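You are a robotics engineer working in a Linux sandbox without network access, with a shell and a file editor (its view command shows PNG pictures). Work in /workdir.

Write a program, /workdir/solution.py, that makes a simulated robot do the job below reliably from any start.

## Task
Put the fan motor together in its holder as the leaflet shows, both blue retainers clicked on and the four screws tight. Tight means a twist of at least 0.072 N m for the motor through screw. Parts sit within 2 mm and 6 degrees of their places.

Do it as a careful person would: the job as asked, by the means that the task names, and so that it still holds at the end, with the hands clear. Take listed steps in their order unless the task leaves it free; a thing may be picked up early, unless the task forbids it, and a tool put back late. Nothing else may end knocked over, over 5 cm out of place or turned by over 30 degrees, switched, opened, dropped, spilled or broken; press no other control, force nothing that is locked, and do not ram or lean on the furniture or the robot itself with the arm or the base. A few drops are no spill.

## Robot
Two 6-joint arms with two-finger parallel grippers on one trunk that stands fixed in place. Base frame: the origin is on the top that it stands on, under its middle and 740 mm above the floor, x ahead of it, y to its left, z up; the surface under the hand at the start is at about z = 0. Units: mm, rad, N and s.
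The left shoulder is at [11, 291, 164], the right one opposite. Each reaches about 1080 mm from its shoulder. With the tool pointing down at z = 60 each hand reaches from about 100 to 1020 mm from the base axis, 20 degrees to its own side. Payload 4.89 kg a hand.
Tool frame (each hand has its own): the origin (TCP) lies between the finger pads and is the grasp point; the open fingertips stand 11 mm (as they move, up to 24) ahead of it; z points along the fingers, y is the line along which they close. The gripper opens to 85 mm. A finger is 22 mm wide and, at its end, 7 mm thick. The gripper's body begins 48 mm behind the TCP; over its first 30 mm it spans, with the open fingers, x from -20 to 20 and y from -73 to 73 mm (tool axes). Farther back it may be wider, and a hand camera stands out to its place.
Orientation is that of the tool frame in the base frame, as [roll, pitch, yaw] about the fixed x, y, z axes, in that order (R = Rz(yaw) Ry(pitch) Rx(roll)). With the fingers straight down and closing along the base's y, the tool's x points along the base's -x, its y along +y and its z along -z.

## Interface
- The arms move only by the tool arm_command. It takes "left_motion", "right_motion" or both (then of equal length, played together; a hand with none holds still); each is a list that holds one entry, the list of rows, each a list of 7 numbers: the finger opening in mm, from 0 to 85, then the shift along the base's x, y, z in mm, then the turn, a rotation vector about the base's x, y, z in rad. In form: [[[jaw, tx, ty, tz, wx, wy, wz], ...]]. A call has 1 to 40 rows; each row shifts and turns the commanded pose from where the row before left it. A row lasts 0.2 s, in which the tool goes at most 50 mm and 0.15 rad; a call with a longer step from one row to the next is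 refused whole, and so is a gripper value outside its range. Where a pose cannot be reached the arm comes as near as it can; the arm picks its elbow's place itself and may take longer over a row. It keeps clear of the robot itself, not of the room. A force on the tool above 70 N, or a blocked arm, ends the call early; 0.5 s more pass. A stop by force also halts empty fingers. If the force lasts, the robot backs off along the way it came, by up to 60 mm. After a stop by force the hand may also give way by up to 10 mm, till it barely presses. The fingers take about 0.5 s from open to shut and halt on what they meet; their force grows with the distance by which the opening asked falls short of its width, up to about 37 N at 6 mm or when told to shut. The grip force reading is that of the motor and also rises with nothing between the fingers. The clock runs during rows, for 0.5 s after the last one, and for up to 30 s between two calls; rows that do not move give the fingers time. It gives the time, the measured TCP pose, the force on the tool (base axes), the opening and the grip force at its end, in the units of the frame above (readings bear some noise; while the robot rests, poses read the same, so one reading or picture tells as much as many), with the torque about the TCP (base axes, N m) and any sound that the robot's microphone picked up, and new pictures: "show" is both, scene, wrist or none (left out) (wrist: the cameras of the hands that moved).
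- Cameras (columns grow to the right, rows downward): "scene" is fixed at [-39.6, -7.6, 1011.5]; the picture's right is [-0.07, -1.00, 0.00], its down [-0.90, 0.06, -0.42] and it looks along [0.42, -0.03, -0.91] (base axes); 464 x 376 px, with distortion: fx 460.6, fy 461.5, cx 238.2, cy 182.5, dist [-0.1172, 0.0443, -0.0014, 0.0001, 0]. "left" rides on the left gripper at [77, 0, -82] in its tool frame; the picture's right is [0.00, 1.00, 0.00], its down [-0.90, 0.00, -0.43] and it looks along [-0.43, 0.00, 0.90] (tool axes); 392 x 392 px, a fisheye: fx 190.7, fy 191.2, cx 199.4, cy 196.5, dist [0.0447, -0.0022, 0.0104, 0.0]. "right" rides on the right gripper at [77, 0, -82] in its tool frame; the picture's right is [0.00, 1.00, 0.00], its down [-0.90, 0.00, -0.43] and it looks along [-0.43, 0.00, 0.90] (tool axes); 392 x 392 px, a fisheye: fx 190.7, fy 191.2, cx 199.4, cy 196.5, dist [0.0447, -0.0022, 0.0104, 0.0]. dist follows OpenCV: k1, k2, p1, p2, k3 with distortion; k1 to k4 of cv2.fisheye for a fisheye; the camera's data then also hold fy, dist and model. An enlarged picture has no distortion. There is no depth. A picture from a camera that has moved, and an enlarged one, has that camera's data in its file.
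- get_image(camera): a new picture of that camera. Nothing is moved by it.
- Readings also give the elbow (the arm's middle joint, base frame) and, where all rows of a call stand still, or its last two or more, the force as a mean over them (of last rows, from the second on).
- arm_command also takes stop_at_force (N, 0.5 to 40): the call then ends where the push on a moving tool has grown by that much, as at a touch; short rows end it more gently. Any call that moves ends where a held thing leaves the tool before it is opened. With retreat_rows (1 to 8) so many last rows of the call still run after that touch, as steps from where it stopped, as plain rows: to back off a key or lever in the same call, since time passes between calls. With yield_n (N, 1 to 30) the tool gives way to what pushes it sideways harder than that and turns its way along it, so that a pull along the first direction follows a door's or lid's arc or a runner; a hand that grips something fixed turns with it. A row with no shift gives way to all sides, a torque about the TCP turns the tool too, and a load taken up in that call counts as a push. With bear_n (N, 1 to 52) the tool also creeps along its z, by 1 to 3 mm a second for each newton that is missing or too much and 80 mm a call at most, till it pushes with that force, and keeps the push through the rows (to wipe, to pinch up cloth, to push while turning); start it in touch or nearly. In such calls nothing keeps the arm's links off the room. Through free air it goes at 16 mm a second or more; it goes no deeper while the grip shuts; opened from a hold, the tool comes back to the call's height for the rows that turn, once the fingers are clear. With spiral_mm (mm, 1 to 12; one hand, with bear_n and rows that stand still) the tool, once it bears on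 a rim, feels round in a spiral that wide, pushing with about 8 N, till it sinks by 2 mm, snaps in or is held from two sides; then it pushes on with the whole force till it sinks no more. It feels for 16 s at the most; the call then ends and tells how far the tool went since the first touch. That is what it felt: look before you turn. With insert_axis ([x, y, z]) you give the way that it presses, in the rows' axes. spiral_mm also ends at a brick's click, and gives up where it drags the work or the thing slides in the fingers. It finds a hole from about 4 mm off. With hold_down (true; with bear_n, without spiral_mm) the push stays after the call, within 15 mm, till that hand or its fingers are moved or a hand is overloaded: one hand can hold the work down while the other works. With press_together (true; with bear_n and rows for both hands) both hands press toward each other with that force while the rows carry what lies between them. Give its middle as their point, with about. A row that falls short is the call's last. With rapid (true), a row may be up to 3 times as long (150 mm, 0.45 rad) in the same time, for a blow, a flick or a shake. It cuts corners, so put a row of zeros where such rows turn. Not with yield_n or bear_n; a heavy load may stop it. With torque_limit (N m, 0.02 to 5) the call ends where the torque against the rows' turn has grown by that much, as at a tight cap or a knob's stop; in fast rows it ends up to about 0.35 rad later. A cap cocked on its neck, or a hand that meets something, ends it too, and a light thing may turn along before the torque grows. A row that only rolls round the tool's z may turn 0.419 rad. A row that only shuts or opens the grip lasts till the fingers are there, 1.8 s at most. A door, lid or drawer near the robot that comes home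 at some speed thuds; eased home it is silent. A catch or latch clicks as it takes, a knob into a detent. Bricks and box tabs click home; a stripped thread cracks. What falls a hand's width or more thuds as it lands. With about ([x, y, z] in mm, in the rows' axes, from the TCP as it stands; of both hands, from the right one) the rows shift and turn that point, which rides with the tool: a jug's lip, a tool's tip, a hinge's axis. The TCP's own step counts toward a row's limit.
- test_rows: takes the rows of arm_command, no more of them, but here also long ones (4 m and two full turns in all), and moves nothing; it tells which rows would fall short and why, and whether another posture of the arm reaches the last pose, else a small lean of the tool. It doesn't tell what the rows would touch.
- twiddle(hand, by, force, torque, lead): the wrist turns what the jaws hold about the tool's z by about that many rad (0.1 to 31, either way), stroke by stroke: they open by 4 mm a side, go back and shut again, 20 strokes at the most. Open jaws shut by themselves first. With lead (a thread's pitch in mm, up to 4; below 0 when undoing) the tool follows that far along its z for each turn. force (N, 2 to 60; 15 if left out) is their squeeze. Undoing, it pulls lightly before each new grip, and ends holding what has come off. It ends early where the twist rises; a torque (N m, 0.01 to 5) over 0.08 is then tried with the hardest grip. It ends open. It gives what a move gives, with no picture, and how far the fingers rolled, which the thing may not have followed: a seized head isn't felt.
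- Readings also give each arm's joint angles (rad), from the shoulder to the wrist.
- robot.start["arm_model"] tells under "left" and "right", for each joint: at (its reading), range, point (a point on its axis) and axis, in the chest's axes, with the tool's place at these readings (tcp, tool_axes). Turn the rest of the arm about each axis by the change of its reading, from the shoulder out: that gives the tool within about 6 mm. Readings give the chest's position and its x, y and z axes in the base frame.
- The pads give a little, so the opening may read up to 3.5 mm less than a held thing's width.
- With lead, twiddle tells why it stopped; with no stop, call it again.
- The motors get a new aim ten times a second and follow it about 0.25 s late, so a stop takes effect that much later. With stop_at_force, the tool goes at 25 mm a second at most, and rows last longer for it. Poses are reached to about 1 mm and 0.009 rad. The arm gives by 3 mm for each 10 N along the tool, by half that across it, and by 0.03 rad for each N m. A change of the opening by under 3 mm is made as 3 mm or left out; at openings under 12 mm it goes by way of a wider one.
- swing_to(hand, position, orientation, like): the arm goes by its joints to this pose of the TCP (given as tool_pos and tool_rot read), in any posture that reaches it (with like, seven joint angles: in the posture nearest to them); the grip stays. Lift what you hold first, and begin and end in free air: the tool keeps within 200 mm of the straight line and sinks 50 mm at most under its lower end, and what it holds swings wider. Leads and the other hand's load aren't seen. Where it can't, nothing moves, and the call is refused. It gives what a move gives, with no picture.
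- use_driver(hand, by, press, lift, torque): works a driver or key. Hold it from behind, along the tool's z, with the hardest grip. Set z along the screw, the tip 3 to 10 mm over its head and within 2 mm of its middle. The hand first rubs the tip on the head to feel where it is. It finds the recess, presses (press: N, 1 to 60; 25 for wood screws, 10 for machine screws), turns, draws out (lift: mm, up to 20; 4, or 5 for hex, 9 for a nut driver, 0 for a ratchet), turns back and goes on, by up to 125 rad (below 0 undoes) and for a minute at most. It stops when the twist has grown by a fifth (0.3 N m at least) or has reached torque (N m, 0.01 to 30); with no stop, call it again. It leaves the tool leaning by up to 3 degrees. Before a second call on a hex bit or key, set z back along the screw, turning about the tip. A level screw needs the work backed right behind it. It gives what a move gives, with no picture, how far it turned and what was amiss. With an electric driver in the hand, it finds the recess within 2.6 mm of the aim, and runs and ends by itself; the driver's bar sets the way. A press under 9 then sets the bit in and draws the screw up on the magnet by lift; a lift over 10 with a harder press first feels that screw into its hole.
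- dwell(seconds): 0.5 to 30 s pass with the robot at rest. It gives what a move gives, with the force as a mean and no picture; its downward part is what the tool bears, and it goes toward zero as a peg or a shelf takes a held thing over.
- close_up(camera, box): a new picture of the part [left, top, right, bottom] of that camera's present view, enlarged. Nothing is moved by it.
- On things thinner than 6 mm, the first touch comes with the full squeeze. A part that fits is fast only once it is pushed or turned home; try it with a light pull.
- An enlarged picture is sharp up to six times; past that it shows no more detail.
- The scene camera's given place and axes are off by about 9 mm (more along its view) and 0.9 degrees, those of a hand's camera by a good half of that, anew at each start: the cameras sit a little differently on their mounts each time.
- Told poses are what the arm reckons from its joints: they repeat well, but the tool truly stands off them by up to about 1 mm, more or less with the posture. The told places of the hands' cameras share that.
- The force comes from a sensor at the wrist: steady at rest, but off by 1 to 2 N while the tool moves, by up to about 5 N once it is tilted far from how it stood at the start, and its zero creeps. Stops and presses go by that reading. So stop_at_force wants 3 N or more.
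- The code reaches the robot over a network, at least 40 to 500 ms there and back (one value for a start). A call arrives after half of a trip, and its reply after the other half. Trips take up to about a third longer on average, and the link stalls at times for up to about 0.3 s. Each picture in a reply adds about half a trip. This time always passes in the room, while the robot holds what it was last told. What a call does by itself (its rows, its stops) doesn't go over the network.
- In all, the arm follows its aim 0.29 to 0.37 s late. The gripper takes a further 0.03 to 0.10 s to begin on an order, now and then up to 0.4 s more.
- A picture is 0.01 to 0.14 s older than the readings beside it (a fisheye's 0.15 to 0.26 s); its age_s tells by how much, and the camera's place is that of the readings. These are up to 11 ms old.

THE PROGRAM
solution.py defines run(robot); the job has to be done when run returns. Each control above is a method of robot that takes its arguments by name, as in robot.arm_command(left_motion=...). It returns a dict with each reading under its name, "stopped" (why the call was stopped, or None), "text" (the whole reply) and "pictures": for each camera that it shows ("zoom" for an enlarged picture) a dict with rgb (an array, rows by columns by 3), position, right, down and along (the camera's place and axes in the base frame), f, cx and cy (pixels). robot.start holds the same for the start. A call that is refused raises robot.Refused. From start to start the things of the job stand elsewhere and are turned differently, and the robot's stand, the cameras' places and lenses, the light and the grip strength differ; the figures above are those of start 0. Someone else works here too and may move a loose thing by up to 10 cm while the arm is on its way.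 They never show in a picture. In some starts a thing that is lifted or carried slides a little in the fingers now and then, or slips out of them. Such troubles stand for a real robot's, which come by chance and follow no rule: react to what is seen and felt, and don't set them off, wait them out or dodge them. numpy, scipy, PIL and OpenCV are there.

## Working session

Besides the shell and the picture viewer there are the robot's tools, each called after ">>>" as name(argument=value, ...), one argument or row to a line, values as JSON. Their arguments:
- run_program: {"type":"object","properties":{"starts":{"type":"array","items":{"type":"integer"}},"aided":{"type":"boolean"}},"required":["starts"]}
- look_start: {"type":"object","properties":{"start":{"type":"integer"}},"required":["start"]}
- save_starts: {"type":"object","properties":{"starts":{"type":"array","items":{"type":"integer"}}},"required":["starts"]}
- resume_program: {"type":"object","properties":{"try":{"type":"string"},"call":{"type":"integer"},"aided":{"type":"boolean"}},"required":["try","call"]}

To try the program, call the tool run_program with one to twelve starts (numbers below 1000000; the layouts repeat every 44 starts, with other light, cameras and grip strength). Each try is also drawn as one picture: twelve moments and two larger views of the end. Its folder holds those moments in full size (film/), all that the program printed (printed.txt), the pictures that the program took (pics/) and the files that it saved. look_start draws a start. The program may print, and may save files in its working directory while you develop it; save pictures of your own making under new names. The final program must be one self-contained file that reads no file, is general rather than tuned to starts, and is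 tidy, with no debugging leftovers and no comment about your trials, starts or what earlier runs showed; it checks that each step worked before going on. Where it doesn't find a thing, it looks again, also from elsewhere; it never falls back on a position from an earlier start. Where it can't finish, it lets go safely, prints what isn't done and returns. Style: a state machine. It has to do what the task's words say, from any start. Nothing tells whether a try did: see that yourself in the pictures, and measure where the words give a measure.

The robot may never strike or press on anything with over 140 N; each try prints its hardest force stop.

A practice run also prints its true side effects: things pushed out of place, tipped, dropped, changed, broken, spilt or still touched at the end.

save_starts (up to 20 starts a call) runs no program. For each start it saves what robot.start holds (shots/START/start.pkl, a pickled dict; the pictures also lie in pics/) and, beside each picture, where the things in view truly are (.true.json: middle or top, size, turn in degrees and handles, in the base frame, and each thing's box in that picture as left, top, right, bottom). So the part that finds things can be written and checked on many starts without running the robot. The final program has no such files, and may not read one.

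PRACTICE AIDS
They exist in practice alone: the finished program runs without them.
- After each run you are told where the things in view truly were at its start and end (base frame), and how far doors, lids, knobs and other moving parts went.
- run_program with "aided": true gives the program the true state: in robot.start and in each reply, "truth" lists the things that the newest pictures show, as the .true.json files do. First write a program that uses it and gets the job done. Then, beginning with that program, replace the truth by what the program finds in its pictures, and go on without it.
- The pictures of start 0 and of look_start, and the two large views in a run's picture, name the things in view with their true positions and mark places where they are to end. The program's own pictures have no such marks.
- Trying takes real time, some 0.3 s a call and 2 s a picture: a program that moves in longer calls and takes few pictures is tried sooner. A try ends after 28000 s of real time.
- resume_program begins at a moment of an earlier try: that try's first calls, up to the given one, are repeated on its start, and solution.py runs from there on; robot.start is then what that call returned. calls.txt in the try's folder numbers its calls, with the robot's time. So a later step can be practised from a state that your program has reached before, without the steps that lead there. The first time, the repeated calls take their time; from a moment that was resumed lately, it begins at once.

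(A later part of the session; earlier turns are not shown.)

```bash
cd /workdir && wc -l src/*.py && cat src/a_geometry.py src/b_vision.py src/c_things.py
```

```text
  167 src/a_geometry.py
  183 src/b_vision.py
  311 src/c_things.py
  280 src/d_hands.py
  536 src/e_bench.py
  276 src/f_job.py
 1753 total
import heapq
import itertools
from dataclasses import dataclass, replace
from enum import Enum

import cv2
import numpy as np
from numpy.lib.stride_tricks import sliding_window_view
from scipy.spatial.distance import cdist
from scipy.spatial.transform import Rotation

PI = np.pi
UP = np.array([0.0, 0.0, 1.0])


class Trouble(Exception):
    """A step did not go as planned; the state machine decides what follows."""


# ---------------------------------------------------------------- geometry
# A pose is a 4 x 4 matrix; lengths are in mm, angles in rad.

def norm(v):
    return float(np.linalg.norm(v))


def unit(v):
    return v / (np.linalg.norm(v, axis=-1, keepdims=True) + 1e-12)


def wrap(angle, period=2 * PI):
    return (angle + period / 2) % period - period / 2


def at(xy, z):
    return np.array([xy[0], xy[1], z], float)


def turn(vector):
    return cv2.Rodrigues(np.array(vector, float))[0]


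def posed(position, yaw=0.0, tilt=0.0):
    """The pose at position whose z is tilted towards the azimuth yaw."""
    pose = np.eye(4)
    pose[:3, :3], pose[:3, 3] = turn([0, 0, yaw]) @ turn([0, tilt, 0]), position
    return pose


def tool_pose(position, yaw, lean=0.0):
    """Fingers down, turned by yaw, then leant about their closing line (> 0: camera low)."""
    return posed(position, yaw, PI - lean)


def yaw_and_lean(tool):
    yaw = np.arctan2(-tool[0, 1], tool[1, 1])
    return yaw, np.arctan2(tool[0, 2] * np.cos(yaw) + tool[1, 2] * np.sin(yaw), -tool[2, 2])


def shifted(pose, shift):
    pose = pose.copy()
    pose[:3, 3] += shift
    return pose


def apply(pose, points):
    return np.asarray(points, float) @ pose[:3, :3].T + pose[:3, 3]


def inverse(pose):
    return np.linalg.inv(pose)


def nudged(pose, change, frame):
    """The pose shifted by change[:3] and turned by change[3:6], along and about frame's axes."""
    move = posed(change[:3])
    move[:3, :3] = turn(change[3:6])
    return frame @ move @ inverse(frame) @ pose


def yaw_of(pose):
    return np.arctan2(pose[1, 0], pose[0, 0])


def tilt_of(pose):
    return np.arccos(np.clip(pose[2, 2], -1, 1))


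def grid(*ranges):
    return np.array(list(itertools.product(*ranges)), float)


# An outline is an array of edge points, one row each: x, y, z and the edge's direction.

def circle(radius, z, centre=(0.0, 0.0), n=None):
    n = n or 4 * int(2.5 + radius / 2)
    a = 2 * PI * (np.arange(n) + 0.5) / n
    return np.stack([centre[0] + radius * np.cos(a), centre[1] + radius * np.sin(a),
                     np.full(n, z), -np.sin(a), np.cos(a), np.zeros(n)], 1)


def line(a, b, n=None):
    a, b = np.array(a, float), np.array(b, float)
    n = n or int(2 + norm(b - a) / 6)
    t = (np.arange(n)[:, None] + 0.5) / n
    return np.hstack([a + (b - a) * t, np.tile(unit(b - a), (n, 1))])


def rectangle(half_x, half_y, z, centre=(0.0, 0.0)):
    corners = [(centre[0] + i * half_x, centre[1] + k * half_y, z)
               for i, k in ((1, 1), (-1, 1), (-1, -1), (1, -1), (1, 1))]
    return np.vstack([line(a, b) for a, b in zip(corners, corners[1:])])


def placed(outline, pose):
    return np.hstack([apply(pose, outline[:, :3]), outline[:, 3:] @ pose[:3, :3].T])


def fourfold(*pieces):
    return np.vstack([placed(np.vstack(pieces), posed(0.0, k * PI / 2)) for k in range(4)])


class Shape:
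    """What a camera sees of a thing: fixed edges, and those of a solid of revolution about z,
    whose profile is a list of (radius, height) corners."""

    def __init__(self, *edges, profile=(), hidden=(), skin=None):
        self.profile = np.array(profile, float).reshape(-1, 2)
        rims = [circle(*corner) for corner in profile if corner[0] > 0 and corner not in hidden]
        self.edges = np.vstack([*edges, *rims])
        self.middle = self.edges[:, :3].mean(0)
        self.section = np.zeros((2300, 330), np.uint8)
        if profile:
            cv2.fillPoly(self.section, [np.int32(self.profile * 10 + 10.5)], 1)
            self.section = cv2.erode(self.section, np.ones((3, 3)))
        sides = zip(self.profile, np.roll(self.profile, 1, 0))
        self.skin = skin if skin is not None else np.vstack(
            [circle(*(a + b) / 2) for a, b in sides if norm(a - b) > 1 and a[0] + b[0] > 0])

    def showing(self, points, eye):
        steps = np.geomspace(0.4, 70, 24)[:, None]
        sight = points[:, None, :3] + unit(eye - points[:, None, :3]) * steps
        row = np.clip(sight[..., 2] * 10 + 10.5, 0, 2299).astype(int)
        column = np.clip(np.hypot(sight[..., 0], sight[..., 1]) * 10 + 10.5, 0, 329).astype(int)
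        return points[~self.section[row, column].any(1)]

    def outline(self, pose, eye):
        """The edges that show from eye with the thing at pose, in the thing's own frame."""
        eye = apply(inverse(pose), eye)
        pieces, distance = [self.edges], norm(eye[:2])
        for (r, low), (r2, high) in zip(self.profile, self.profile[1:]):
            if r == r2 and high > low + 2 and distance > r + 5:
                for a in np.arctan2(eye[1], eye[0]) + np.arccos(r / distance) * np.array([1, -1]):
                    ends = [(r * np.cos(a), r * np.sin(a), z) for z in (low, high)]
                    pieces.append(line(*ends, n=int(2 + (high - low) / 3)))
        return self.showing(np.vstack(pieces), eye)


def ring(inner, outer, height, inner_bevel, outer_bevel):
    i, o = inner_bevel, outer_bevel
    return Shape(profile=[(inner, i), (inner + i, 0), (outer - o, 0), (outer, o), (outer, height - o),
                          (outer - o, height), (inner + i, height), (inner, height - i)])


def block(half_x, half_y, height, *details):
    skin = rectangle(0.7 * half_x, 0.7 * half_y, height)
    return Shape(rectangle(half_x, half_y, height), *details, skin=skin)


# ---------------------------------------------------------------- pictures

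def fingertip(opening):
    """How far the fingertips stand ahead of the TCP."""
    return np.sqrt(57.5 ** 2 - (opening / 2 - 5.5) ** 2) - 33.0


def camera_pose(data):
    u, _, vt = np.linalg.svd(np.array([data["right"], data["down"], data["along"]], float).T)
    pose = posed(data["position"])
    pose[:3, :3] = u @ vt
    return pose


class Picture:
    """An enlarged picture of a hand's camera, with the hand's pose and opening at the time."""

    def __init__(self, data, hand):
        self.rgb = np.asarray(data["rgb"], np.float32)
        self.smooth = cv2.GaussianBlur(self.rgb, (0, 0), 0.7)
        self.f, self.centre = data["f"], np.array([data["cx"], data["cy"]])
        self.told, self.hand = camera_pose(data), hand
        self.told_tool, self.opening = hand.told, hand.opening
        self.correct()

    def correct(self):
        """Takes over the hand's present calibration."""
        self.tool = shifted(self.told_tool, self.hand.shift)
        self.camera = shifted(self.told, self.hand.shift - self.hand.bias) @ self.hand.mount
        self.eye = self.camera[:3, 3]

    def project(self, points):
        v = (np.asarray(points, float) - self.eye) @ self.camera[:3, :3]
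        return self.centre + self.f * v[..., :2] / np.maximum(v[..., 2:], 1.0)

    def pixel_size(self, point):
        return norm(point - self.eye) / self.f

    def inside(self, pixels):
        return ((pixels > 1) & (pixels < np.array(self.rgb.shape[1::-1]) - 2)).all(-1)

    def shows(self, points):
        """Which points are in the picture and not behind the hand's own fingers."""
        tool = inverse(self.tool)
        p, eye = apply(tool, points)[:, None], apply(tool, self.eye)
        share = (p[..., :1] - np.array([[-11], [0], [11]])) / (p[..., :1] - eye[0] + 1e-6)
        sight = p + (eye - p) * np.clip(share, 0, 1)
        back = fingertip(self.opening) - sight[..., 2]
        aside = np.abs(sight[..., 1]) - self.opening / 2
        finger = (back > -1) & (aside > -0.3) & (aside < np.where(back > 17, 33, 9))
        behind = ((finger | (back > 68)) & (np.abs(sight[..., 0]) < 11.1)).any(1)
        return self.inside(self.project(points)) & ~behind

    def outline(self, shape, pose):
        outline = shape.outline(pose, self.eye)
        return outline[self.shows(apply(pose, outline[:, :3]))]

    def sample(self, pixels):
        q = np.asarray(pixels, np.float32)
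        return cv2.remap(self.smooth, q[..., 0], q[..., 1], cv2.INTER_LINEAR,
                         borderMode=cv2.BORDER_REPLICATE)

    def edges(self, outline, reach):
        """For each outline point the edge found across it: its pixel, normal and weight."""
        uv = self.project(outline[:, :3])
        along = unit(self.project(outline[:, :3] + 0.1 * outline[:, 3:]) - uv)
        normal = along[:, ::-1] * [-1, 1]
        steps = np.arange(-reach - 1, reach + 1.01, 0.5)
        across = uv[:, None] + normal[:, None] * steps[None, :, None]
        profile = sum(self.sample(across + along[:, None] * side) for side in (-1.5, 0, 1.5)) / 3
        slope = np.linalg.norm(profile[:, 2:] - profile[:, :-2], axis=2)
        peak = (slope[:, 1:-1] >= slope[:, 2:]) & (slope[:, 1:-1] > slope[:, :-2])
        score = slope[:, 1:-1] * peak * np.exp(-0.5 * (steps[2:-2] / (0.7 * reach)) ** 2)
        i, k = np.arange(len(uv)), score.argmax(1) + 1
        a, b, c = slope[i, k - 1], slope[i, k], slope[i, k + 1]
        shift = steps[k + 1] + 0.5 * np.clip(0.5 * (a - c) / np.minimum(a - 2 * b + c, -1e-6), -1, 1)
        contrast = b / (profile[i, k + 1].mean(1) + 20)
        weight = (score.max(1) > 0) * (contrast > 0.04) * np.minimum(contrast / 0.15, 1)
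        return uv + normal * shift[:, None], normal, weight

    def edge_field(self, pixels, spacing):
        """The edges at a grid of pixels that lie spacing apart: complex numbers whose angle is
        twice that of the edge's normal, and whose length is near 1 on a clear edge."""
        blurred = cv2.GaussianBlur(self.rgb, (0, 0), max(0.4 * spacing, 0.5))
        image = cv2.remap(blurred, *np.float32(pixels).transpose(2, 0, 1), cv2.INTER_LINEAR)
        first, second = (cv2.Sobel(np.log(image + 25), cv2.CV_32F, *order, scale=1 / 8)
                         for order in ((0, 1), (1, 0)))
        gradient = first + 1j * second
        valid = cv2.erode(np.uint8(self.inside(pixels)), np.ones((3, 3)))
        return valid * (gradient ** 2).sum(2) / ((np.abs(gradient) ** 2).sum(2) + 0.003)

    def tint(self, shape, pose):
        """The thing's colour against the table round it: redness, yellowness and brightness."""
        skin = apply(pose, shape.showing(shape.skin, apply(inverse(pose), self.eye))[:, :3])
        radius = np.linalg.norm(shape.edges[:, :2], axis=1).max()
        table = np.vstack([circle(radius + gap, 0, pose[:2, 3])[:, :3] for gap in (6, 14, 30)])
        colours = [np.log(self.sample(self.project(p[self.shows(p)])[None])[0] + 12)
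                   if self.shows(p).any() else np.zeros((1, 3)) for p in (skin, table)]
        own, ground = (c @ np.array([[1, -1, 0], [0, 1, -1], [0, 1, 0]]).T for c in colours)
        ground = ground[ground[:, :2].sum(1) <= np.median(ground[:, :2].sum(1))]
        return np.median(own, 0) - np.median(ground, 0)


def adjust(pictures, shape, pose_of, spread, reaches, near=0.8):
    """Finds the parameters (0 give or take spread) that lay the shape on the pictures' edges.

    Returns them, and the share of the outline that then lies near an edge (pixels)."""
    spread = np.array(spread, float)
    free, x, share = np.flatnonzero(spread), np.zeros(len(spread)), 0.0
    for reach in reaches:
        pose = pose_of(x)
        outlines = [(picture, picture.outline(shape, pose)) for picture in pictures]
        seen = [(picture, outline[:, :3], *picture.edges(placed(outline, pose), reach))
                for picture, outline in outlines if len(outline) > 8]
        if not seen:
            return x, 0.0

        def misses(x):
            pose = pose_of(x)
            return np.concatenate([((picture.project(apply(pose, points)) - pixel) * normal).sum(1)
                                   for picture, points, pixel, normal, _ in seen])

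        found, miss = np.concatenate([s[4] for s in seen]), misses(x)
        slopes = 100 * np.stack([misses(x + trial / 100) - miss for trial in np.diag(spread)[free]], 1)
        step = np.zeros(len(free))
        for _ in range(6):
            weight = 0.3 * found / (1 + ((miss + slopes @ step) / max(0.4, reach / 5)) ** 2)
            step = -np.linalg.solve((slopes.T * weight) @ slopes + np.eye(len(free)),
                                    (slopes.T * weight) @ miss + x[free] / spread[free])
        x[free] += step * spread[free]
        share = float(np.mean(np.sqrt(found) * (np.abs(misses(x)) < near)))
    return x, share


def fit(pictures, shape, pose, spread, reach=1.5, frame=None):
    """The shape's pose, from a guess that is within reach (mm), and the share of its edges found.

    spread: how far the guess may be off along and about the axes of frame."""
    frame = posed(apply(pose, shape.middle)) if frame is None else frame
    size = pictures[0].pixel_size(apply(pose, shape.middle))
    reaches = [*np.geomspace(max(reach / size, 2), 2, 5), max(1.5, 0.25 / size)]
    x, share = adjust(pictures, shape, lambda x: nudged(pose, x, frame), spread, reaches,
                      max(0.8, 0.2 / size))
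    return nudged(pose, x, frame), share


def search(picture, shape, poses, half, scale, count=1):
    """Slides each of the poses level by up to half; gives the best (score, pose) of count places."""
    n, eye, centre = int(half / scale), picture.eye, apply(poses[0], shape.middle)
    traces = []
    for pose in poses:
        whole = placed(shape.outline(pose, eye), pose)
        outline = whole[whole[:, 2] < 0.3 * centre[2] + 0.7 * eye[2]]
        p, q = (eye + (v - eye) * (centre[2] - eye[2]) / (v[:, 2:] - eye[2])
                for v in (outline[:, :3], outline[:, :3] + 0.1 * outline[:, 3:]))
        weights = np.complex64(-(unit((q - p)[:, :2]) @ [1, -1j]) ** 2 / len(whole))
        traces.append((np.rint((p - centre)[:, :2] / scale).astype(int), weights))
    margin = max(np.abs(cells).max(initial=0) for cells, _ in traces)
    steps = np.arange(-margin - n, margin + n + 1) * scale
    level = centre + np.stack(np.meshgrid(steps, steps, [0.0], indexing="ij"), -1)[:, :, 0]
    field = picture.edge_field(picture.project(level), scale / picture.pixel_size(centre))
    windows = sliding_window_view(np.complex64(field), (2 * n + 1, 2 * n + 1))
    scores = np.array([np.tensordot(weights, windows[tuple((cells + margin).T)], 1).real
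                       for cells, weights in traces])
    best = scores.max(0)
    peaks = np.argwhere(best == cv2.dilate(best, np.ones((9, 9))))
    return [(float(best[i, k]), shifted(poses[scores[:, i, k].argmax()], at([i - n, k - n], 0) * scale))
            for i, k in peaks[np.argsort(-best[tuple(peaks.T)])[:count]]]
< truncated lines 346-386 >
...float
    half_y: float
    bottom: float
    top: float
    bore: float = -np.inf
    corner: float = 0.0

    def distance(self, points):
        level, z = np.abs(points[..., :2]) - self.corner, points[..., 2:]
        if self.half_y:
            level = level - (self.half_x, self.half_y)
        else:
            radius = np.linalg.norm(level, axis=-1, keepdims=True)
            level = np.maximum(radius - self.half_x, self.bore - radius)
        out = np.concatenate([level, np.maximum(self.bottom - z, z - self.top)], -1)
        return np.linalg.norm(np.maximum(out, 0), axis=-1) + np.minimum(out.max(-1), 0)

    def points(self):
        x, y = self.half_x + self.corner, (self.half_y or self.half_x) + self.corner
        return grid(np.linspace(-x, x, 3 + int(x / 7)), np.linspace(-y, y, 3 + int(y / 7)),
                    np.linspace(self.bottom, self.top, 2 + int((self.top - self.bottom) / 20)))


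def tube(radius, bottom, top, **options):
    return Solid(radius, 0, bottom, top, **options)


@dataclass(eq=False)
class Kind:
    """A sort of thing. solids: what it fills; period: its symmetry about z (0: round); tint: bounds
    on its redness, yellowness and brightness against the table; rests: the (tilt, height of its
    origin) in which it may lie, so many usual ones first and so many steady ones, which need nothing
    to lean on; head: what shows of it when it stands in a hole. A thing without a grip stays where
    it is."""
    name: str
    shape: Shape
    solids: list
    period: float = 0.0
    tint: tuple = ((-9, -9, -9), (9, 9, 9))
    grip: Grip = None
    rests: tuple = ((0.0, 0.0),)
    usual: int = 1
    steady: int = 1
    head: Shape = None

    def __post_init__(self):
        self.points = np.vstack([solid.points() for solid in self.solids])
        self.radius, self.height = self.points[:, :2].max(), self.points[:, 2].max()
        self.span = np.hypot(self.radius, self.radius if self.period else self.height / 2)


@dataclass(eq=False)
class Thing:
    kind: Kind
    pose: np.ndarray
    score: float = 1.0

    @property
    def middle(self):
        return apply(self.pose, [0, 0, self.kind.height / 2])

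    @property
    def bottom(self):
        return apply(self.pose, self.kind.points)[:, 2].min()

    @property
    def top(self):
        return apply(self.pose, self.kind.points)[:, 2].max()

    @property
    def upright(self):
        return tilt_of(self.pose) < 0.05

    @property
    def seated(self):
        """Whether it is a long thing that stands in a hole."""
        return self.upright and self.kind.head is not None

    def distance(self, points):
        """How far the points are from the thing (below 0 inside)."""
        points = apply(inverse(self.pose), points)
        return np.min([solid.distance(points) for solid in self.kind.solids], 0)


def ring_kind(name, shape, tint, grip, tilts=(0, 90, 20, 40, 60)):
    radius, height = shape.profile.max(0)
    rests = [(t, radius * np.sin(t) + height * max(-np.cos(t), 0)) for t in np.radians(tilts)]
    grip = replace(grip, deeper=grip.heights[0] - grip.depth - 0.5)
    return Kind(name, shape, [tube(radius, 0, height)], 0.0, tint, grip, rests, steady=tilts.index(20))


def shield(top, *edges):
    """An end shield: the edges of a quarter of it, and its bearing cup, whose rim is at top."""
    cup = [(4.75, top - 15), (15, top - 15), (15, top - 0.45), (14.55, top), (13.2, top),
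           (12.5, top - 0.8), (12.5, top - 5), (5.7, top - 5), (4.75, top - 5.9)]
    slot = rectangle(4, 11, top - 10.9, (23, 0))
    return Shape(fourfold(slot, *edges), profile=cup, hidden=[cup[k] for k in (0, 1, 3, 5, 6)])


HOLES = 24.5 * np.array([[1, 1], [-1, -1], [-1, 1], [1, -1]])
WOOD = ((0.15, 0.25, -1.2), (1.1, 1.3, 9))
GREY = ((-0.2, -0.2, -9), (0.3, 0.3, 9))
SLANTS = tuple(np.radians([45, 60, 30]))

HOLDER = Kind(    # a camera that is not yet calibrated sees it too high or too low
    "holder", block(55, 55, 30, circle(5.85, 30, n=32), fourfold(circle(3.6, 30.2, (49, 49)))),
    [Solid(55, 55, 0, 31), Solid(44, 44, 0, 35)], PI / 2, WOOD,
    rests=[(0.0, z) for z in (0, 8, -8, 16, -16, 24, -24)], usual=7)
SCREW_BLOCK = Kind("screw block", block(15, 62, 32), [Solid(15, 62, 0, 32)], PI, WOOD)
ROTOR_STAND = Kind("rotor stand", block(28, 28, 40, circle(4.3, 40)), [Solid(28, 28, 0, 40)], PI / 2, WOOD)
IN_STAND = [(0, 92), (12, 92), (25, 124), (24.9, 226), (0, 226)]    # the orange driver, which hides part of it
DRIVER_STAND = Kind(
    "driver stand", Shape(rectangle(35, 53, 69.5), profile=IN_STAND, hidden=IN_STAND,
                          skin=np.vstack([circle(15, 226.5), circle(25.5, 150)])),
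    [Solid(35, 53, 0, 70)], PI, ((0.58, 0.25, -9), (9, 9, 9)))
BATTEN = Kind("batten", block(45, 5.5, 9), [Solid(45, 5.5, 0, 9)], PI, WOOD)
SHEET = [(-5, -210, 110), (-5, -210, 4), (-5, 210, 4), (-5, 210, 110)]
LEAFLET = Kind("leaflet", Shape(*map(line, SHEET, SHEET[1:]), skin=line((-5, -200, 8), (-5, 200, 8))),
               [Solid(5, 212, 0, 324), Solid(20, 212, 70, 324)], 2 * PI, ((0.06, 0.06, -9), (9, 9, 9)),
               rests=[(np.radians(35), 0.0)])
POST = Kind("camera post", None, [tube(110, 0, 100), tube(40, 0, 1000)])
ARM_BASE = Kind("arm's base", None, [tube(98, 0, 210)])
WALL = Kind("wall", None, [Solid(65, 700, 0, 1000)])
WALLS = [posed([480, 0, 0]), posed([0, 675, 0], PI / 2), posed([0, -675, 0], PI / 2)]    # from the holder

REAR_SHIELD = Kind(
    "rear end shield",
    shield(15, line([34, -16, 4.1], [34, 16, 4.1]), circle(5.9, 29.7, HOLES[0]), circle(2.35, 29.3, HOLES[0])),
    [Solid(34, 34, 0, 4.5), tube(15, 0, 10), tube(15, 0, 15, bore=12.5), tube(6, 0, 34, corner=24.5)],
    PI / 2, GREY, Grip(29, (15,), 8.5))
FRONT_SHIELD = Kind(
    "front end shield", shield(35, line([34, -28, 24.1], [34, 28, 24.1]), circle(2.75, 24.1, HOLES[0])),
    [Solid(34, 34, 0, 24.5), tube(15, 0, 30), tube(15, 0, 35, bore=12.5)],
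    PI / 2, GREY, Grip(29, (35,), 8.5))
WINDING = [(19.5, 31), (28, 31), (28, 37), (25.5, 41), (22, 41), (19.5, 37)]
STATOR = Kind(
    "stator", Shape(fourfold(line([31, -26, 30.6], [31, 26, 30.6]), circle(2.8, 30.6, HOLES[0])),
                    profile=WINDING, hidden=WINDING, skin=circle(24, 41.5)),
    [Solid(31, 31, 0, 31), tube(28, 0, 42, bore=19)], PI / 2, ((0.4, 0.2, -9), (9, 9, 9)), Grip(62, (31,), 14, spare=12, yaw_step=PI / 2))
SHAFT = [(0, 0), (2.7, 0), (4, 1.4), (4, 51.6), (15.8, 51.6), (17, 53.1), (17, 71.7), (15.8, 73.2),
         (4, 73.2), (4, 154.6), (2.7, 156), (0, 156)]
ROTOR = Kind(
    "rotor", Shape(profile=SHAFT, hidden=[SHAFT[k] for k in (1, 3, 4, 7, 8, 10)]),
    [tube(4, 0, 156), tube(17, 51.5, 73.5)], 0.0, GREY,
    Grip(8, (114, 106, 122), 12, SLANTS, spare=16, beyond=12),
    [(PI / 2, 17), (np.radians(98.5), 27.2), (np.radians(77), 4),
     *((tilt, 4 * np.sin(tilt)) for tilt in np.radians([7, 20, 35, 50, 65]))], usual=2, steady=3,
    head=Shape(profile=[(0, 135), (4, 135), *SHAFT[-3:]], hidden=[(4, 135)]))
SCREW_HEAD = [(4.5, 47.7), (4.5, 50.4), (3.3, 52), (0, 52)]
SCREW = Kind(
    "screw", Shape(profile=[(0, 0), (1.5, 0), (2.1, 0.6), (2.1, 47.7), *SCREW_HEAD],
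                   hidden=[(1.5, 0), (2.1, 47.7), (4.5, 50.4)]),
    [tube(2.1, 0, 52), tube(4.5, 47.7, 52)], 0.0, GREY, Grip(8.8, (52,), 8, (0.0, *SLANTS)),
    [(np.radians(87.2), 2.1)], head=Shape(profile=[(0, 47.7), *SCREW_HEAD]))
PATCH = [(-21.1, y, z) for y, z in ((13.2, 124.8), (13.2, 189.5), (-13.2, 189.5), (-13.2, 124.8))]
LABEL = np.vstack([line(a, b, 16) for a, b in zip(PATCH, PATCH[1:] + PATCH[:1])])
CROSS = fourfold(line([1.1, 1.1, 220], [5, 1.1, 220], 5), line([1.1, -1.1, 220], [5, -1.1, 220], 5))
BODY = [(3.1, 86), (12, 92), (21, 118), (20.9, 220), (0, 220)]
DRIVER = Kind(
    "driver", Shape(LABEL, profile=[(0, 0), (0.5, 0), (2.5, 5), (2.5, 19), (3.1, 19), *BODY],
                    hidden=[(2.5, 19), (3.1, 19), *BODY]),
    [tube(3.2, 0, 86), tube(22, 86, 220)], 2 * PI, grip=Grip(42, (220,), 42, spare=18, yaw_step=2 * PI),
    head=Shape(LABEL, CROSS, skin=CROSS))
CAP = [(13, 0), (15, 0), (15, 9.05), (14.55, 9.5), (10.5, 9.5), (10.5, 10.6), (10.1, 11), (8.9, 11),
       (8.5, 10.4), (8.5, 9.5), (5.5, 9.5), (4.75, 8.7), (4.75, 8), (5.3, 7.5), (13, 7.5)]
RETAINER = ring_kind("retainer", Shape(profile=CAP, hidden=[CAP[k] for k in (3, 4, 6, 7, 9, 10)]),
                     ((-9, -9, -9), (0.06, -0.03, 9)), Grip(29.7, (9.5,), 6.5),
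                     (0, 90, 180, 20, 40, 60, 160, 135))
BUSH = ring_kind("bush", ring(4.25, 7, 12, 0.9, 0.45), ((0.15, 0.3, -1.5), (0.9, 9, 0.3)), Grip(14, (12,), 5.7))
FELT = ring_kind("felt ring", ring(7.4, 12, 10, 0.8, 0.45), ((0.05, 0.25, -0.5), (0.4, 9, 9)),
                 Grip(23.3, (10,), 3.8, squeeze=22.85, give=4.5))
WASHER = ring_kind("washer", ring(4.3, 8, 4, 0.8, 0.4), ((0.35, -0.2, -9), (9, 0.3, 9)),
                   Grip(16, (4,), 3.5, squeeze=13, spare=7))
SLEEVE = ring_kind("sleeve", ring(4.3, 7, 10, 0.8, 0.4), ((-0.2, -0.2, -9), (0.25, 0.22, -0.15)),
                   Grip(13.8, (10,), 5))

SEATS = {DRIVER_STAND: (DRIVER, [posed([0, 0, 6], -PI / 2)]),
         SCREW_BLOCK: (SCREW, [posed([0, y, 4]) for y in (45, 15, -15, -45)])}
FIXTURES = [DRIVER_STAND, SCREW_BLOCK, ROTOR_STAND, BATTEN]
LOOSE = [STATOR, FRONT_SHIELD, REAR_SHIELD, ROTOR, RETAINER, FELT, WASHER, BUSH, SLEEVE, SCREW]


def resting_poses(kind, rests, scale):
    """The ways the kind may lie, each with its middle over the origin."""
    poses = []
    for tilt, z in rests:
        sweep = kind.span * (1 if kind.period else np.sin(tilt)) if kind.grip else 0
        period = kind.period if tilt == 0 else 2 * PI
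        for yaw in np.arange(0, period, min(3.2 * scale / sweep, 0.5)) if sweep else [0.0]:
            pose = posed([0, 0, z], yaw, tilt)
            poses.append(shifted(pose, -at(Thing(kind, pose).middle, 0)))
    return poses


def looseness(kind, pose):
    """How far a thing that lies about like pose may be off it: along x, y, z, then about them."""
    if not kind.grip:
        return 3, 3, 0, 0, 0, 0.01
    if tilt_of(pose) < 0.01:
        return 3, 3, 0, 0, 0, 0.1 * bool(kind.period)
    return 3, 3, 0.3, 0.02, 0.02, 0.1


def spot(picture, kind, centre, half, rests, count=1):
    """The likeliest things of the kind whose middle is within half of centre."""
    scale = max(min(kind.span / 24, 1.8), min(picture.pixel_size(at(centre, 0)), 0.8))
    poses = [shifted(pose, at(centre, 0)) for pose in resting_poses(kind, rests, scale)]
    things = []
    for score, pose in search(picture, kind.shape, poses, half + scale, scale, count):
        if score > 0.25:
            reach = 2 * scale
            if kind is ROTOR:    # the shine on its shaft misleads a fit that begins far off
                middle = posed(Thing(kind, pose).middle)
                swung = [nudged(pose, [0, 0, 0, 0, 0, yaw], middle) for yaw in np.linspace(-0.05, 0.05, 9)]
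                (score, pose), reach = search(picture, kind.shape, swung, 6, 0.7)[0], 1.2
            pose, share = fit([picture], kind.shape, pose, looseness(kind, pose), reach)
            tint = picture.tint(kind.shape, pose)
            if ((tint > kind.tint[0]) & (tint < kind.tint[1])).all():
                things.append(Thing(kind, pose, (score + share) / 2))
    return things


def right_way_round(pictures, pose):
    """The rotor looks much the same end for end about its core, but for the end of its long shaft."""
    return max((pose, pose @ posed([0, 0, 124.8], 0, PI)),
               key=lambda pose: max(rate(p, ROTOR.head, pose, np.eye(4)[None], 2)[0] for p in pictures))


def on_table(thing):
    """The steady pose on the bare table that the thing's pose is close to; None if there is none."""
    kind, axis = thing.kind, thing.pose[:3, 2]
    yaw = yaw_of(thing.pose) if kind.period else np.arctan2(axis[1], axis[0])
    for tilt, z in kind.rests[:kind.steady]:
        flat = Thing(kind, posed(z * UP, yaw, tilt))
        miss = thing.middle - flat.middle
        if abs(tilt_of(thing.pose) - tilt) < 0.11 and (miss[2] < 3.5 or not kind.grip):
            return shifted(flat.pose, at(miss, 0))
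    return None


def locate(pictures, kind, centre, half, floors):
    """The things of the kind that two pictures show within half of centre, lying in any way on or
    near one of the floors; the likeliest first."""
    things = []
    for (picture, other), (tilt, z), floor in itertools.product(
            itertools.permutations(pictures), kind.rests, floors):
        for thing in spot(picture, kind, centre, half, [(tilt, z + floor)]):
            if kind is ROTOR:
                thing.pose = right_way_round(pictures, thing.pose)
            ray = unit(picture.eye - thing.middle)
            moves = np.array([posed(ray * step) for step in np.arange(-12, 12.1, 0.75)])
            rates = rate(other, kind.shape, thing.pose, moves, min(kind.span / 24, 2))
            spread = (3, 3, 3, 0.15, 0.15, 0.15) if tilt and kind.grip else (3, 3, 3, 0, 0, 0.1 * bool(kind.period))
            pose, share = fit(pictures, kind.shape, moves[rates.argmax()] @ thing.pose, spread, 2.0)
            if (flat := on_table(Thing(kind, pose))) is not None:
                pose, share = fit(pictures, kind.shape, flat, looseness(kind, flat))
            things.append(Thing(kind, pose, (thing.score + rates.max() + share) / 3))
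    things = [thing for thing in things if thing.bottom > -4]
    return sorted(things, key=lambda thing: -thing.score - 0.05 * thing.upright)


def measure(pictures, kind, pose, half, spread):
    """The thing that stands within half of pose, turned about the same way."""
    shape = kind.head if kind.head and tilt_of(pose) < 0.05 else kind.shape
    scale = max(min(kind.radius / 20, 1.0), pictures[0].pixel_size(apply(pose, shape.middle)))
    score, pose = search(pictures[0], shape, [pose], half, scale)[0]
    pose, share = fit(pictures, shape, pose, spread, 3 * scale)
    return Thing(kind, pose, (score + share) / 2)


def follow(picture, held):
    """The held thing as the picture shows it: where it was, or slid along the pads."""
    kind, tool = held.kind, picture.tool
    pads = tool @ posed([0, 0, fingertip(picture.opening) - kind.grip.depth / 2])
    spread = 1.5, 0.5, 0.2, 0.01, 0.02 * (kind.height > 45), 0.03 * bool(kind.period)
    pose, share = fit([picture], kind.shape, held.pose, spread, 2.0, pads)
    slides = grid(np.arange(-9, 9.1, 0.3), [0], np.arange(-6, 9.1, 0.3) if kind.span > 30 else [0])
    moves, far = np.array([posed(tool[:3, :3] @ slide) for slide in slides]), np.abs(slides).max(1) > 1.3
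    shape = kind.head if kind in (SCREW, DRIVER) else kind.shape
    rates, start = max(((rate(picture, shape, start, moves, 0.25), start) for start in (pose, held.pose)),
                       key=lambda pair: pair[0].max())
    if rates[far].max() > rates[~far].max() + 0.1:
        pose, share = fit([picture], kind.shape, moves[rates.argmax()] @ start, spread, 1.0, pads)
    return Thing(kind, pose, share)
```

```bash
cd /workdir && sed -n 175,183p src/b_vision.py; sed -n 1,40p src/c_things.py; cat src/d_hands.py
```

```text
    spacing = max(scale / picture.pixel_size(apply(pose, shape.middle)), 1)
    columns, rows = (np.arange(0, size, spacing) for size in picture.rgb.shape[1::-1])
    field = picture.edge_field(np.stack(np.meshgrid(columns, rows), -1), spacing)
    outline = placed(picture.outline(shape, pose), pose)
    p, q = (picture.project(v @ moves[:, :3, :3].transpose(0, 2, 1) + moves[:, None, :3, 3])
            for v in (outline[:, :3], outline[:, :3] + 0.1 * outline[:, 3:]))
    cells = np.clip(np.rint(p / spacing), 0, [len(columns) - 1, len(rows) - 1]).astype(int)
    match = -(unit(q - p) @ [-1j, 1]) ** 2 * field[cells[..., 1], cells[..., 0]]
    return match.real.sum(1) / max(len(outline), 20)


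# ---------------------------------------------------------------- the things of the job
# A thing's frame has its origin in the middle of its foot and z along its axis.

@dataclass
class Grip:
    """How a part is taken: its width, the heights on its axis at which the pads may begin, how far
    they reach past that, the angles between the fingers and the axis in which it can be fitted,
    the opening asked, the room left between the fingers while they come down, how much farther
    the pads may reach when it is only put aside, how much more of a heavy shaft they must cover,
    how far it gives, and the step between the yaws that suit it."""
    width: float
    heights: tuple
    depth: float
    angles: tuple = (0.0,)
    squeeze: float = 0.0
    spare: float = 9.0
    deeper: float = 0.0
    beyond: float = 0.0
    give: float = 2.6
    yaw_step: float = PI / 12


@dataclass
class Solid:
    """A box about z or, with no half_y, a tube. With corner there are four, that far out on x and y."""
    half_x: float
    half_y: float
    bottom: float
    top: float
    bore: float = -np.inf
    corner: float = 0.0

    def distance(self, points):
        level, z = np.abs(points[..., :2]) - self.corner, points[..., 2:]
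        if self.half_y:
            level = level - (self.half_x, self.half_y)
        else:
            radius = np.linalg.norm(level, axis=-1, keepdims=True)


# ---------------------------------------------------------------- hands
# Balls are rows of x, y, z and radius.

PALM = np.array([[0, 0, -95, 48], [0, 0, -140, 48], [0, 0, -190, 48], [50, 0, -92, 26], [77, 0, -82, 28]])


def finger_balls(opening):
    across = opening / 2 + np.array([1, 6.5])
    return grid(np.linspace(-10, 10, 6), [*across, *-across], fingertip(opening) - np.array([1, 5, 11, 17]), [1])


def gripper_balls(opening):
    """Balls that fill the gripper and its camera, in the tool's frame."""
    half = opening / 2
    links = grid([-5, 5], half + np.array([7, 17, 25]), fingertip(opening) - np.array([26, 36, 46]), [8])
    side = np.vstack([links, grid([0], [20, max(half + 15, 45)], [-45, -65], [22])])
    return np.vstack([finger_balls(opening), side, side * [1, -1, 1, 1], PALM])


def balls_at(centres, radius):
    return np.hstack([centres, np.full((len(centres), 1), radius)])


def carried(balls, pose):
    return np.hstack([apply(pose, balls[:, :3]), balls[:, 3:]])


def lowest(balls):
    return (balls[:, 2] - balls[:, 3]).min()


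def gap(balls, things):
    return min([(thing.distance(balls[:, :3]) - balls[:, 3]).min() for thing in things], default=np.inf)


def apart(balls, others):
    return (cdist(balls[:, :3], others[:, :3]) - balls[:, 3:] - others[:, 3]).min()


@dataclass(eq=False)
class Posture:
    """Where the arm points, how its wrist is rolled, and balls that fill its two halves."""
    heading: float
    roll: float
    upper: np.ndarray
    lower: np.ndarray


class Hand:
    """One arm with its gripper and camera. Poses are in the frame that both hands share."""

    def __init__(self, robot, side):
        self.robot, self.side, self.reply = robot, side, robot.start
        self.outward = 1 if side == "left" else -1
        self.base = np.add(robot.start["chest position"], robot.start["arm_model"][side]["point"][0])
        self.mount, self.bias, self.shift = np.eye(4), np.zeros(3), np.zeros(3)
        self.lens = robot.start["pictures"][side]
        self.lens_pose = inverse(self.told) @ camera_pose(self.lens)
        self.jaw = 85.0
        self.load = None    # the thing in the fingers, with its pose in the tool's frame
        self.heard = ""
        self.park = tool_pose([450, 260 * self.outward, 560], 0)
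        posture = self.posture(self.park)
        self.parked = np.vstack([posture.upper, posture.lower, carried(gripper_balls(85), self.park)])

    @property
    def told(self):
        pose = posed(self.reply[f"{self.side}_tool_pos"])
        pose[:3, :3] = Rotation.from_euler("xyz", self.reply[f"{self.side}_tool_rot"]).as_matrix()
        return pose

    @property
    def pose(self):
        return shifted(self.told, self.shift)

    @property
    def opening(self):
        return float(self.reply[f"{self.side}_gripper_width"])

    @property
    def push(self):
        """The upward force on the tool."""
        return float(self.reply[f"{self.side}_ft_force"][2])

    def spans(self, kind):
        """Whether the fingers stand as they would on a thing of the kind."""
        return -kind.grip.give < self.opening - kind.grip.width < 2

    @property
    def slack(self):
        """Whether the fingers press on nothing."""
        return self.reply[f"{self.side}_grip_force"] < 0.35

    @property
    def tips(self):
        """The height of the fingers' lowest point."""
        return lowest(carried(finger_balls(self.opening), self.pose))

    @property
    def foot(self):
        """Where the foot of the held thing is."""
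        return (self.pose @ self.load.pose)[:3, 3]

    def posture(self, tool):
        """How the arm stands with its tool at that pose; None out of reach."""
        wrist = tool[:3, 3] - 242 * tool[:3, 2]
        out = (wrist - self.base)[:2]
        if norm(out) < 170:
            return None
        heading = np.arctan2(out[1], out[0]) + self.outward * np.arcsin(134 / norm(out))
        ahead, left = turn([0, 0, heading]).T[:2]
        inward = -self.outward * left
        knuckle = wrist - 100 * unit(np.cross(tool[:3, 2], left))
        x, z = (knuckle - self.base) @ ahead, knuckle[2] - self.base[2]
        length = np.hypot(x, z)
        roll = np.arctan2(-left @ tool[:3, 0], left @ tool[:3, 1])
        if not 145 < length < 800 or abs(roll) > 3.02:
            return None
        rise = np.arctan2(z, x) + np.arccos((425 ** 2 + length ** 2 - 392 ** 2) / (2 * 425 * length))
        elbow = self.base + 425 * (np.cos(rise) * ahead + np.sin(rise) * UP)
        upper = np.vstack([balls_at(self.base + np.outer([70, 138], inward), 82),
                           balls_at(np.linspace(self.base, elbow, 10) + 138 * inward, 72)])
        forearm = np.linspace(elbow + 7 * inward, knuckle - 127 * inward, 7)
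        return Posture(heading, roll, upper, balls_at(np.vstack([forearm, knuckle, wrist]), 60))

    def balls(self):
        """Balls that fill the gripper and its load, or the fingers' next place, in the tool's frame."""
        balls = gripper_balls(self.opening)
        if self.load:
            return np.vstack([balls, balls_at(apply(self.load.pose, self.load.kind.points), 0)])
        return np.vstack([balls, gripper_balls(self.jaw)]) if abs(self.jaw - self.opening) > 3 else balls

    @property
    def bottom(self):
        """The height of the lowest point of the gripper and its load."""
        return lowest(carried(self.balls(), self.pose))

    def effort(self, tool):
        """What a pose costs: the way there, a stretched or cramped arm, a wrist near its stop."""
        posture = self.posture(tool)
        way = np.abs(self.coordinates(tool) - self.coordinates(self.pose)) @ [0.002, 0.002, 0, 0.7, 0.7]
        reach = norm((posture.lower[-1, :3] - self.base)[:2])
        return (way + max(reach - 450, 0) / 50 + max(260 - reach, 0) / 15
                + 15 * max(abs(posture.roll) - 2.5, 0))

    def coordinates(self, tool):
        """x, y, z, the yaw counted the way that keeps the wrist within its range, and the lean."""
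        yaw, lean = yaw_and_lean(tool)
        out, posture = tool[:3, 3] - self.base, self.posture(tool)
        near = posture.heading + posture.roll if posture else np.arctan2(out[1], out[0])
        return np.array([*tool[:3, 3], near + wrap(yaw - near), lean])

    def path(self, corners, step, swing=0.13):
        """Tool poses through the corners, at most step (mm) and swing (rad) apart."""
        poses = corners[:1]
        for a, b in itertools.pairwise(map(self.coordinates, corners)):
            n = int(max(1, np.ceil(norm((b - a)[:3]) / step), np.ceil(np.abs(b - a)[3:].sum() / swing)))
            poses += [tool_pose(v[:3], *v[3:]) for v in np.linspace(a, b, n + 1)[1:]]
        return poses

    def rows(self, corners, step, swing=0.13):
        return [[float(v) for v in (self.jaw, *(b - a)[:3, 3],
                                    *Rotation.from_matrix(b[:3, :3] @ a[:3, :3].T).as_rotvec())]
                for a, b in itertools.pairwise(self.path([self.pose, *corners], step, swing))]

    def steps(self, shift, step):
        n = int(np.ceil(norm(shift) / step)) or 1
        return [[float(v) for v in (self.jaw, *(shift / n), 0, 0, 0)] for _ in range(n)]

    def still(self, count):
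        return self.steps(np.zeros(3), 1) * count

    def objection(self, corners):
        """Why the robot could not go through the corners; empty if it could."""
        text = self.robot.test_rows(**{f"{self.side}_motion": [self.rows(corners, 120, 0.5)[:40]]})["text"]
        return text if "fall short" in text else ""

    def note(self, reply):
        self.reply = reply
        self.heard += str(reply.get("heard") or "")
        return reply["stopped"] or ""

    def play(self, rows, **options):
        """Returns whether a touch ended the rows; any other stop is trouble."""
        for first in range(0, len(rows), 40):
            motion = {f"{self.side}_motion": [rows[first:first + 40]]}
            stopped = self.note(self.robot.arm_command(**motion, **options))
            eased = "left the tool" in stopped    # also said when a soft thing springs back
            if self.load and (eased and self.slack or not self.spans(self.load.kind)):
                name, self.load = self.load.kind.name, None
                raise Trouble(f"the {name} slipped out of the {self.side} hand")
            if eased or "as much as was asked" in stopped:
                return not eased
            if stopped:
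                raise Trouble(f"the {self.side} hand was stopped: {stopped}")
        return False

    def move(self, *corners):
        """Goes through the corners, with a short halt at each so that none is cut."""
        self.play(self.rows([corner for corner in corners for _ in range(2)], 28))
        if norm((self.pose - corners[-1])[:3, 3]) > 8:
            raise Trouble(f"the {self.side} hand fell short of its aim")

    def slide(self, shift, step=15.0):
        self.play(self.steps(shift, step) + self.still(1))

    def feel(self, shift, force, step):
        """Moves by shift, or till it touches with force; returns whether it touched.
        The force reading jumps at times, so an early touch must come twice at one place."""
        goal, before = self.pose[:3, 3] + shift, np.inf
        while self.play(self.steps(goal - self.pose[:3, 3], step), stop_at_force=force):
            left = norm(goal - self.pose[:3, 3])
            if left < 3.5 or before - left < 1.2:
                return True
            before, step = left, min(step, 2)
        return False

    def settle(self, target, point=(0, 0, 0), tolerance=0.45):
        """Brings point (in the tool's frame) to target with small corrections."""
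        for gain in (1, 1, 0.7, 0.5, 0.5):
            miss = target - apply(self.pose, point)
            if norm(miss[:2]) < tolerance and abs(miss[2]) < 1:
                return
            self.slide(gain * miss)

    def grip(self, opening):
        self.jaw = float(min(opening, 85))
        self.play(self.still(2))

    def look(self, point, radius):
        """An enlarged picture of what lies within radius of point."""
        lens, v = self.lens, apply(inverse(self.pose @ self.lens_pose @ self.mount), point)
        off_axis = max(norm(v[:2]), 1e-6)
        angle = np.arctan2(off_axis, v[2])
        angle *= 1 + sum(k * angle ** (2 * i + 2) for i, k in enumerate(lens["dist"]))
        middle = np.array([lens["cx"], lens["cy"]]) + lens["f"] * angle * v[:2] / off_axis
        size = np.array(np.shape(lens["rgb"])[1::-1])
        half = np.clip(lens["f"] * np.arctan(radius / norm(v)), size[0] / 12, size[0] / 2.6)
        middle = np.clip(middle, half, size - half)
        box = [int(round(k)) for k in (*(middle - half), *(middle + half))]
        return Picture(self.robot.close_up(camera=self.side, box=box)["pictures"]["zoom"], self)

    def calibrate(self, pictures, holder):
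        """Fits the camera's mount to pictures of the holder taken all round; returns its pose."""
        far = pictures[:3]
        self.bias = at(np.mean([(p.told - p.told_tool @ self.lens_pose)[:2, 3] for p in far], 0), 0)
        places = np.array([thing.pose[:3, 3] for picture in far
                           for thing in spot(picture, HOLDER, holder[:3, 3], 30, HOLDER.rests)])
        if len(places) < 3:
            raise Trouble(f"the {self.side} camera does not see the holder")
        holder = posed(at(places.mean(0), 0))
        offsets = [(holder[:3, 3] - place) @ p.camera[:3, :3] for place, p in zip(places, far)]
        mount = self.mount @ posed(np.mean(offsets, 0))

        def pose_of(x):
            self.mount = mount @ nudged(np.eye(4), x[:6], np.eye(4))
            for picture in pictures:
                picture.correct()
            return nudged(holder, [x[6], x[7], 0, 0, 0, x[8]], holder)

        spread = [6, 6, 8, 0.01, 0.01, 0.01, 10, 10, 0.01]
        x, share = adjust(pictures, HOLDER.shape, pose_of, spread, [14, 10, 6, 4, 2.5, 2, 2])
        if share < 0.5:
            self.mount = np.eye(4)
            raise Trouble(f"the {self.side} camera does not agree with the holder")
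        return pose_of(x)

    def check_load(self):
        """Measures how the held thing sits in the fingers."""
        kind = self.load.kind
        held = Thing(kind, self.pose @ self.load.pose)
        seen = follow(self.look(held.middle, kind.span + 10), held)
        faint = kind is SCREW and norm(seen.middle - held.middle) < 3    # few of its edges show
        if seen.score < (0.36 if faint else 0.48):
            if seen.score < 0.3 and self.slack:
                self.load = None
            raise Trouble(f"the {kind.name} is not where the fingers took it")
        self.load = Thing(kind, inverse(self.pose) @ seen.pose, seen.score)
```

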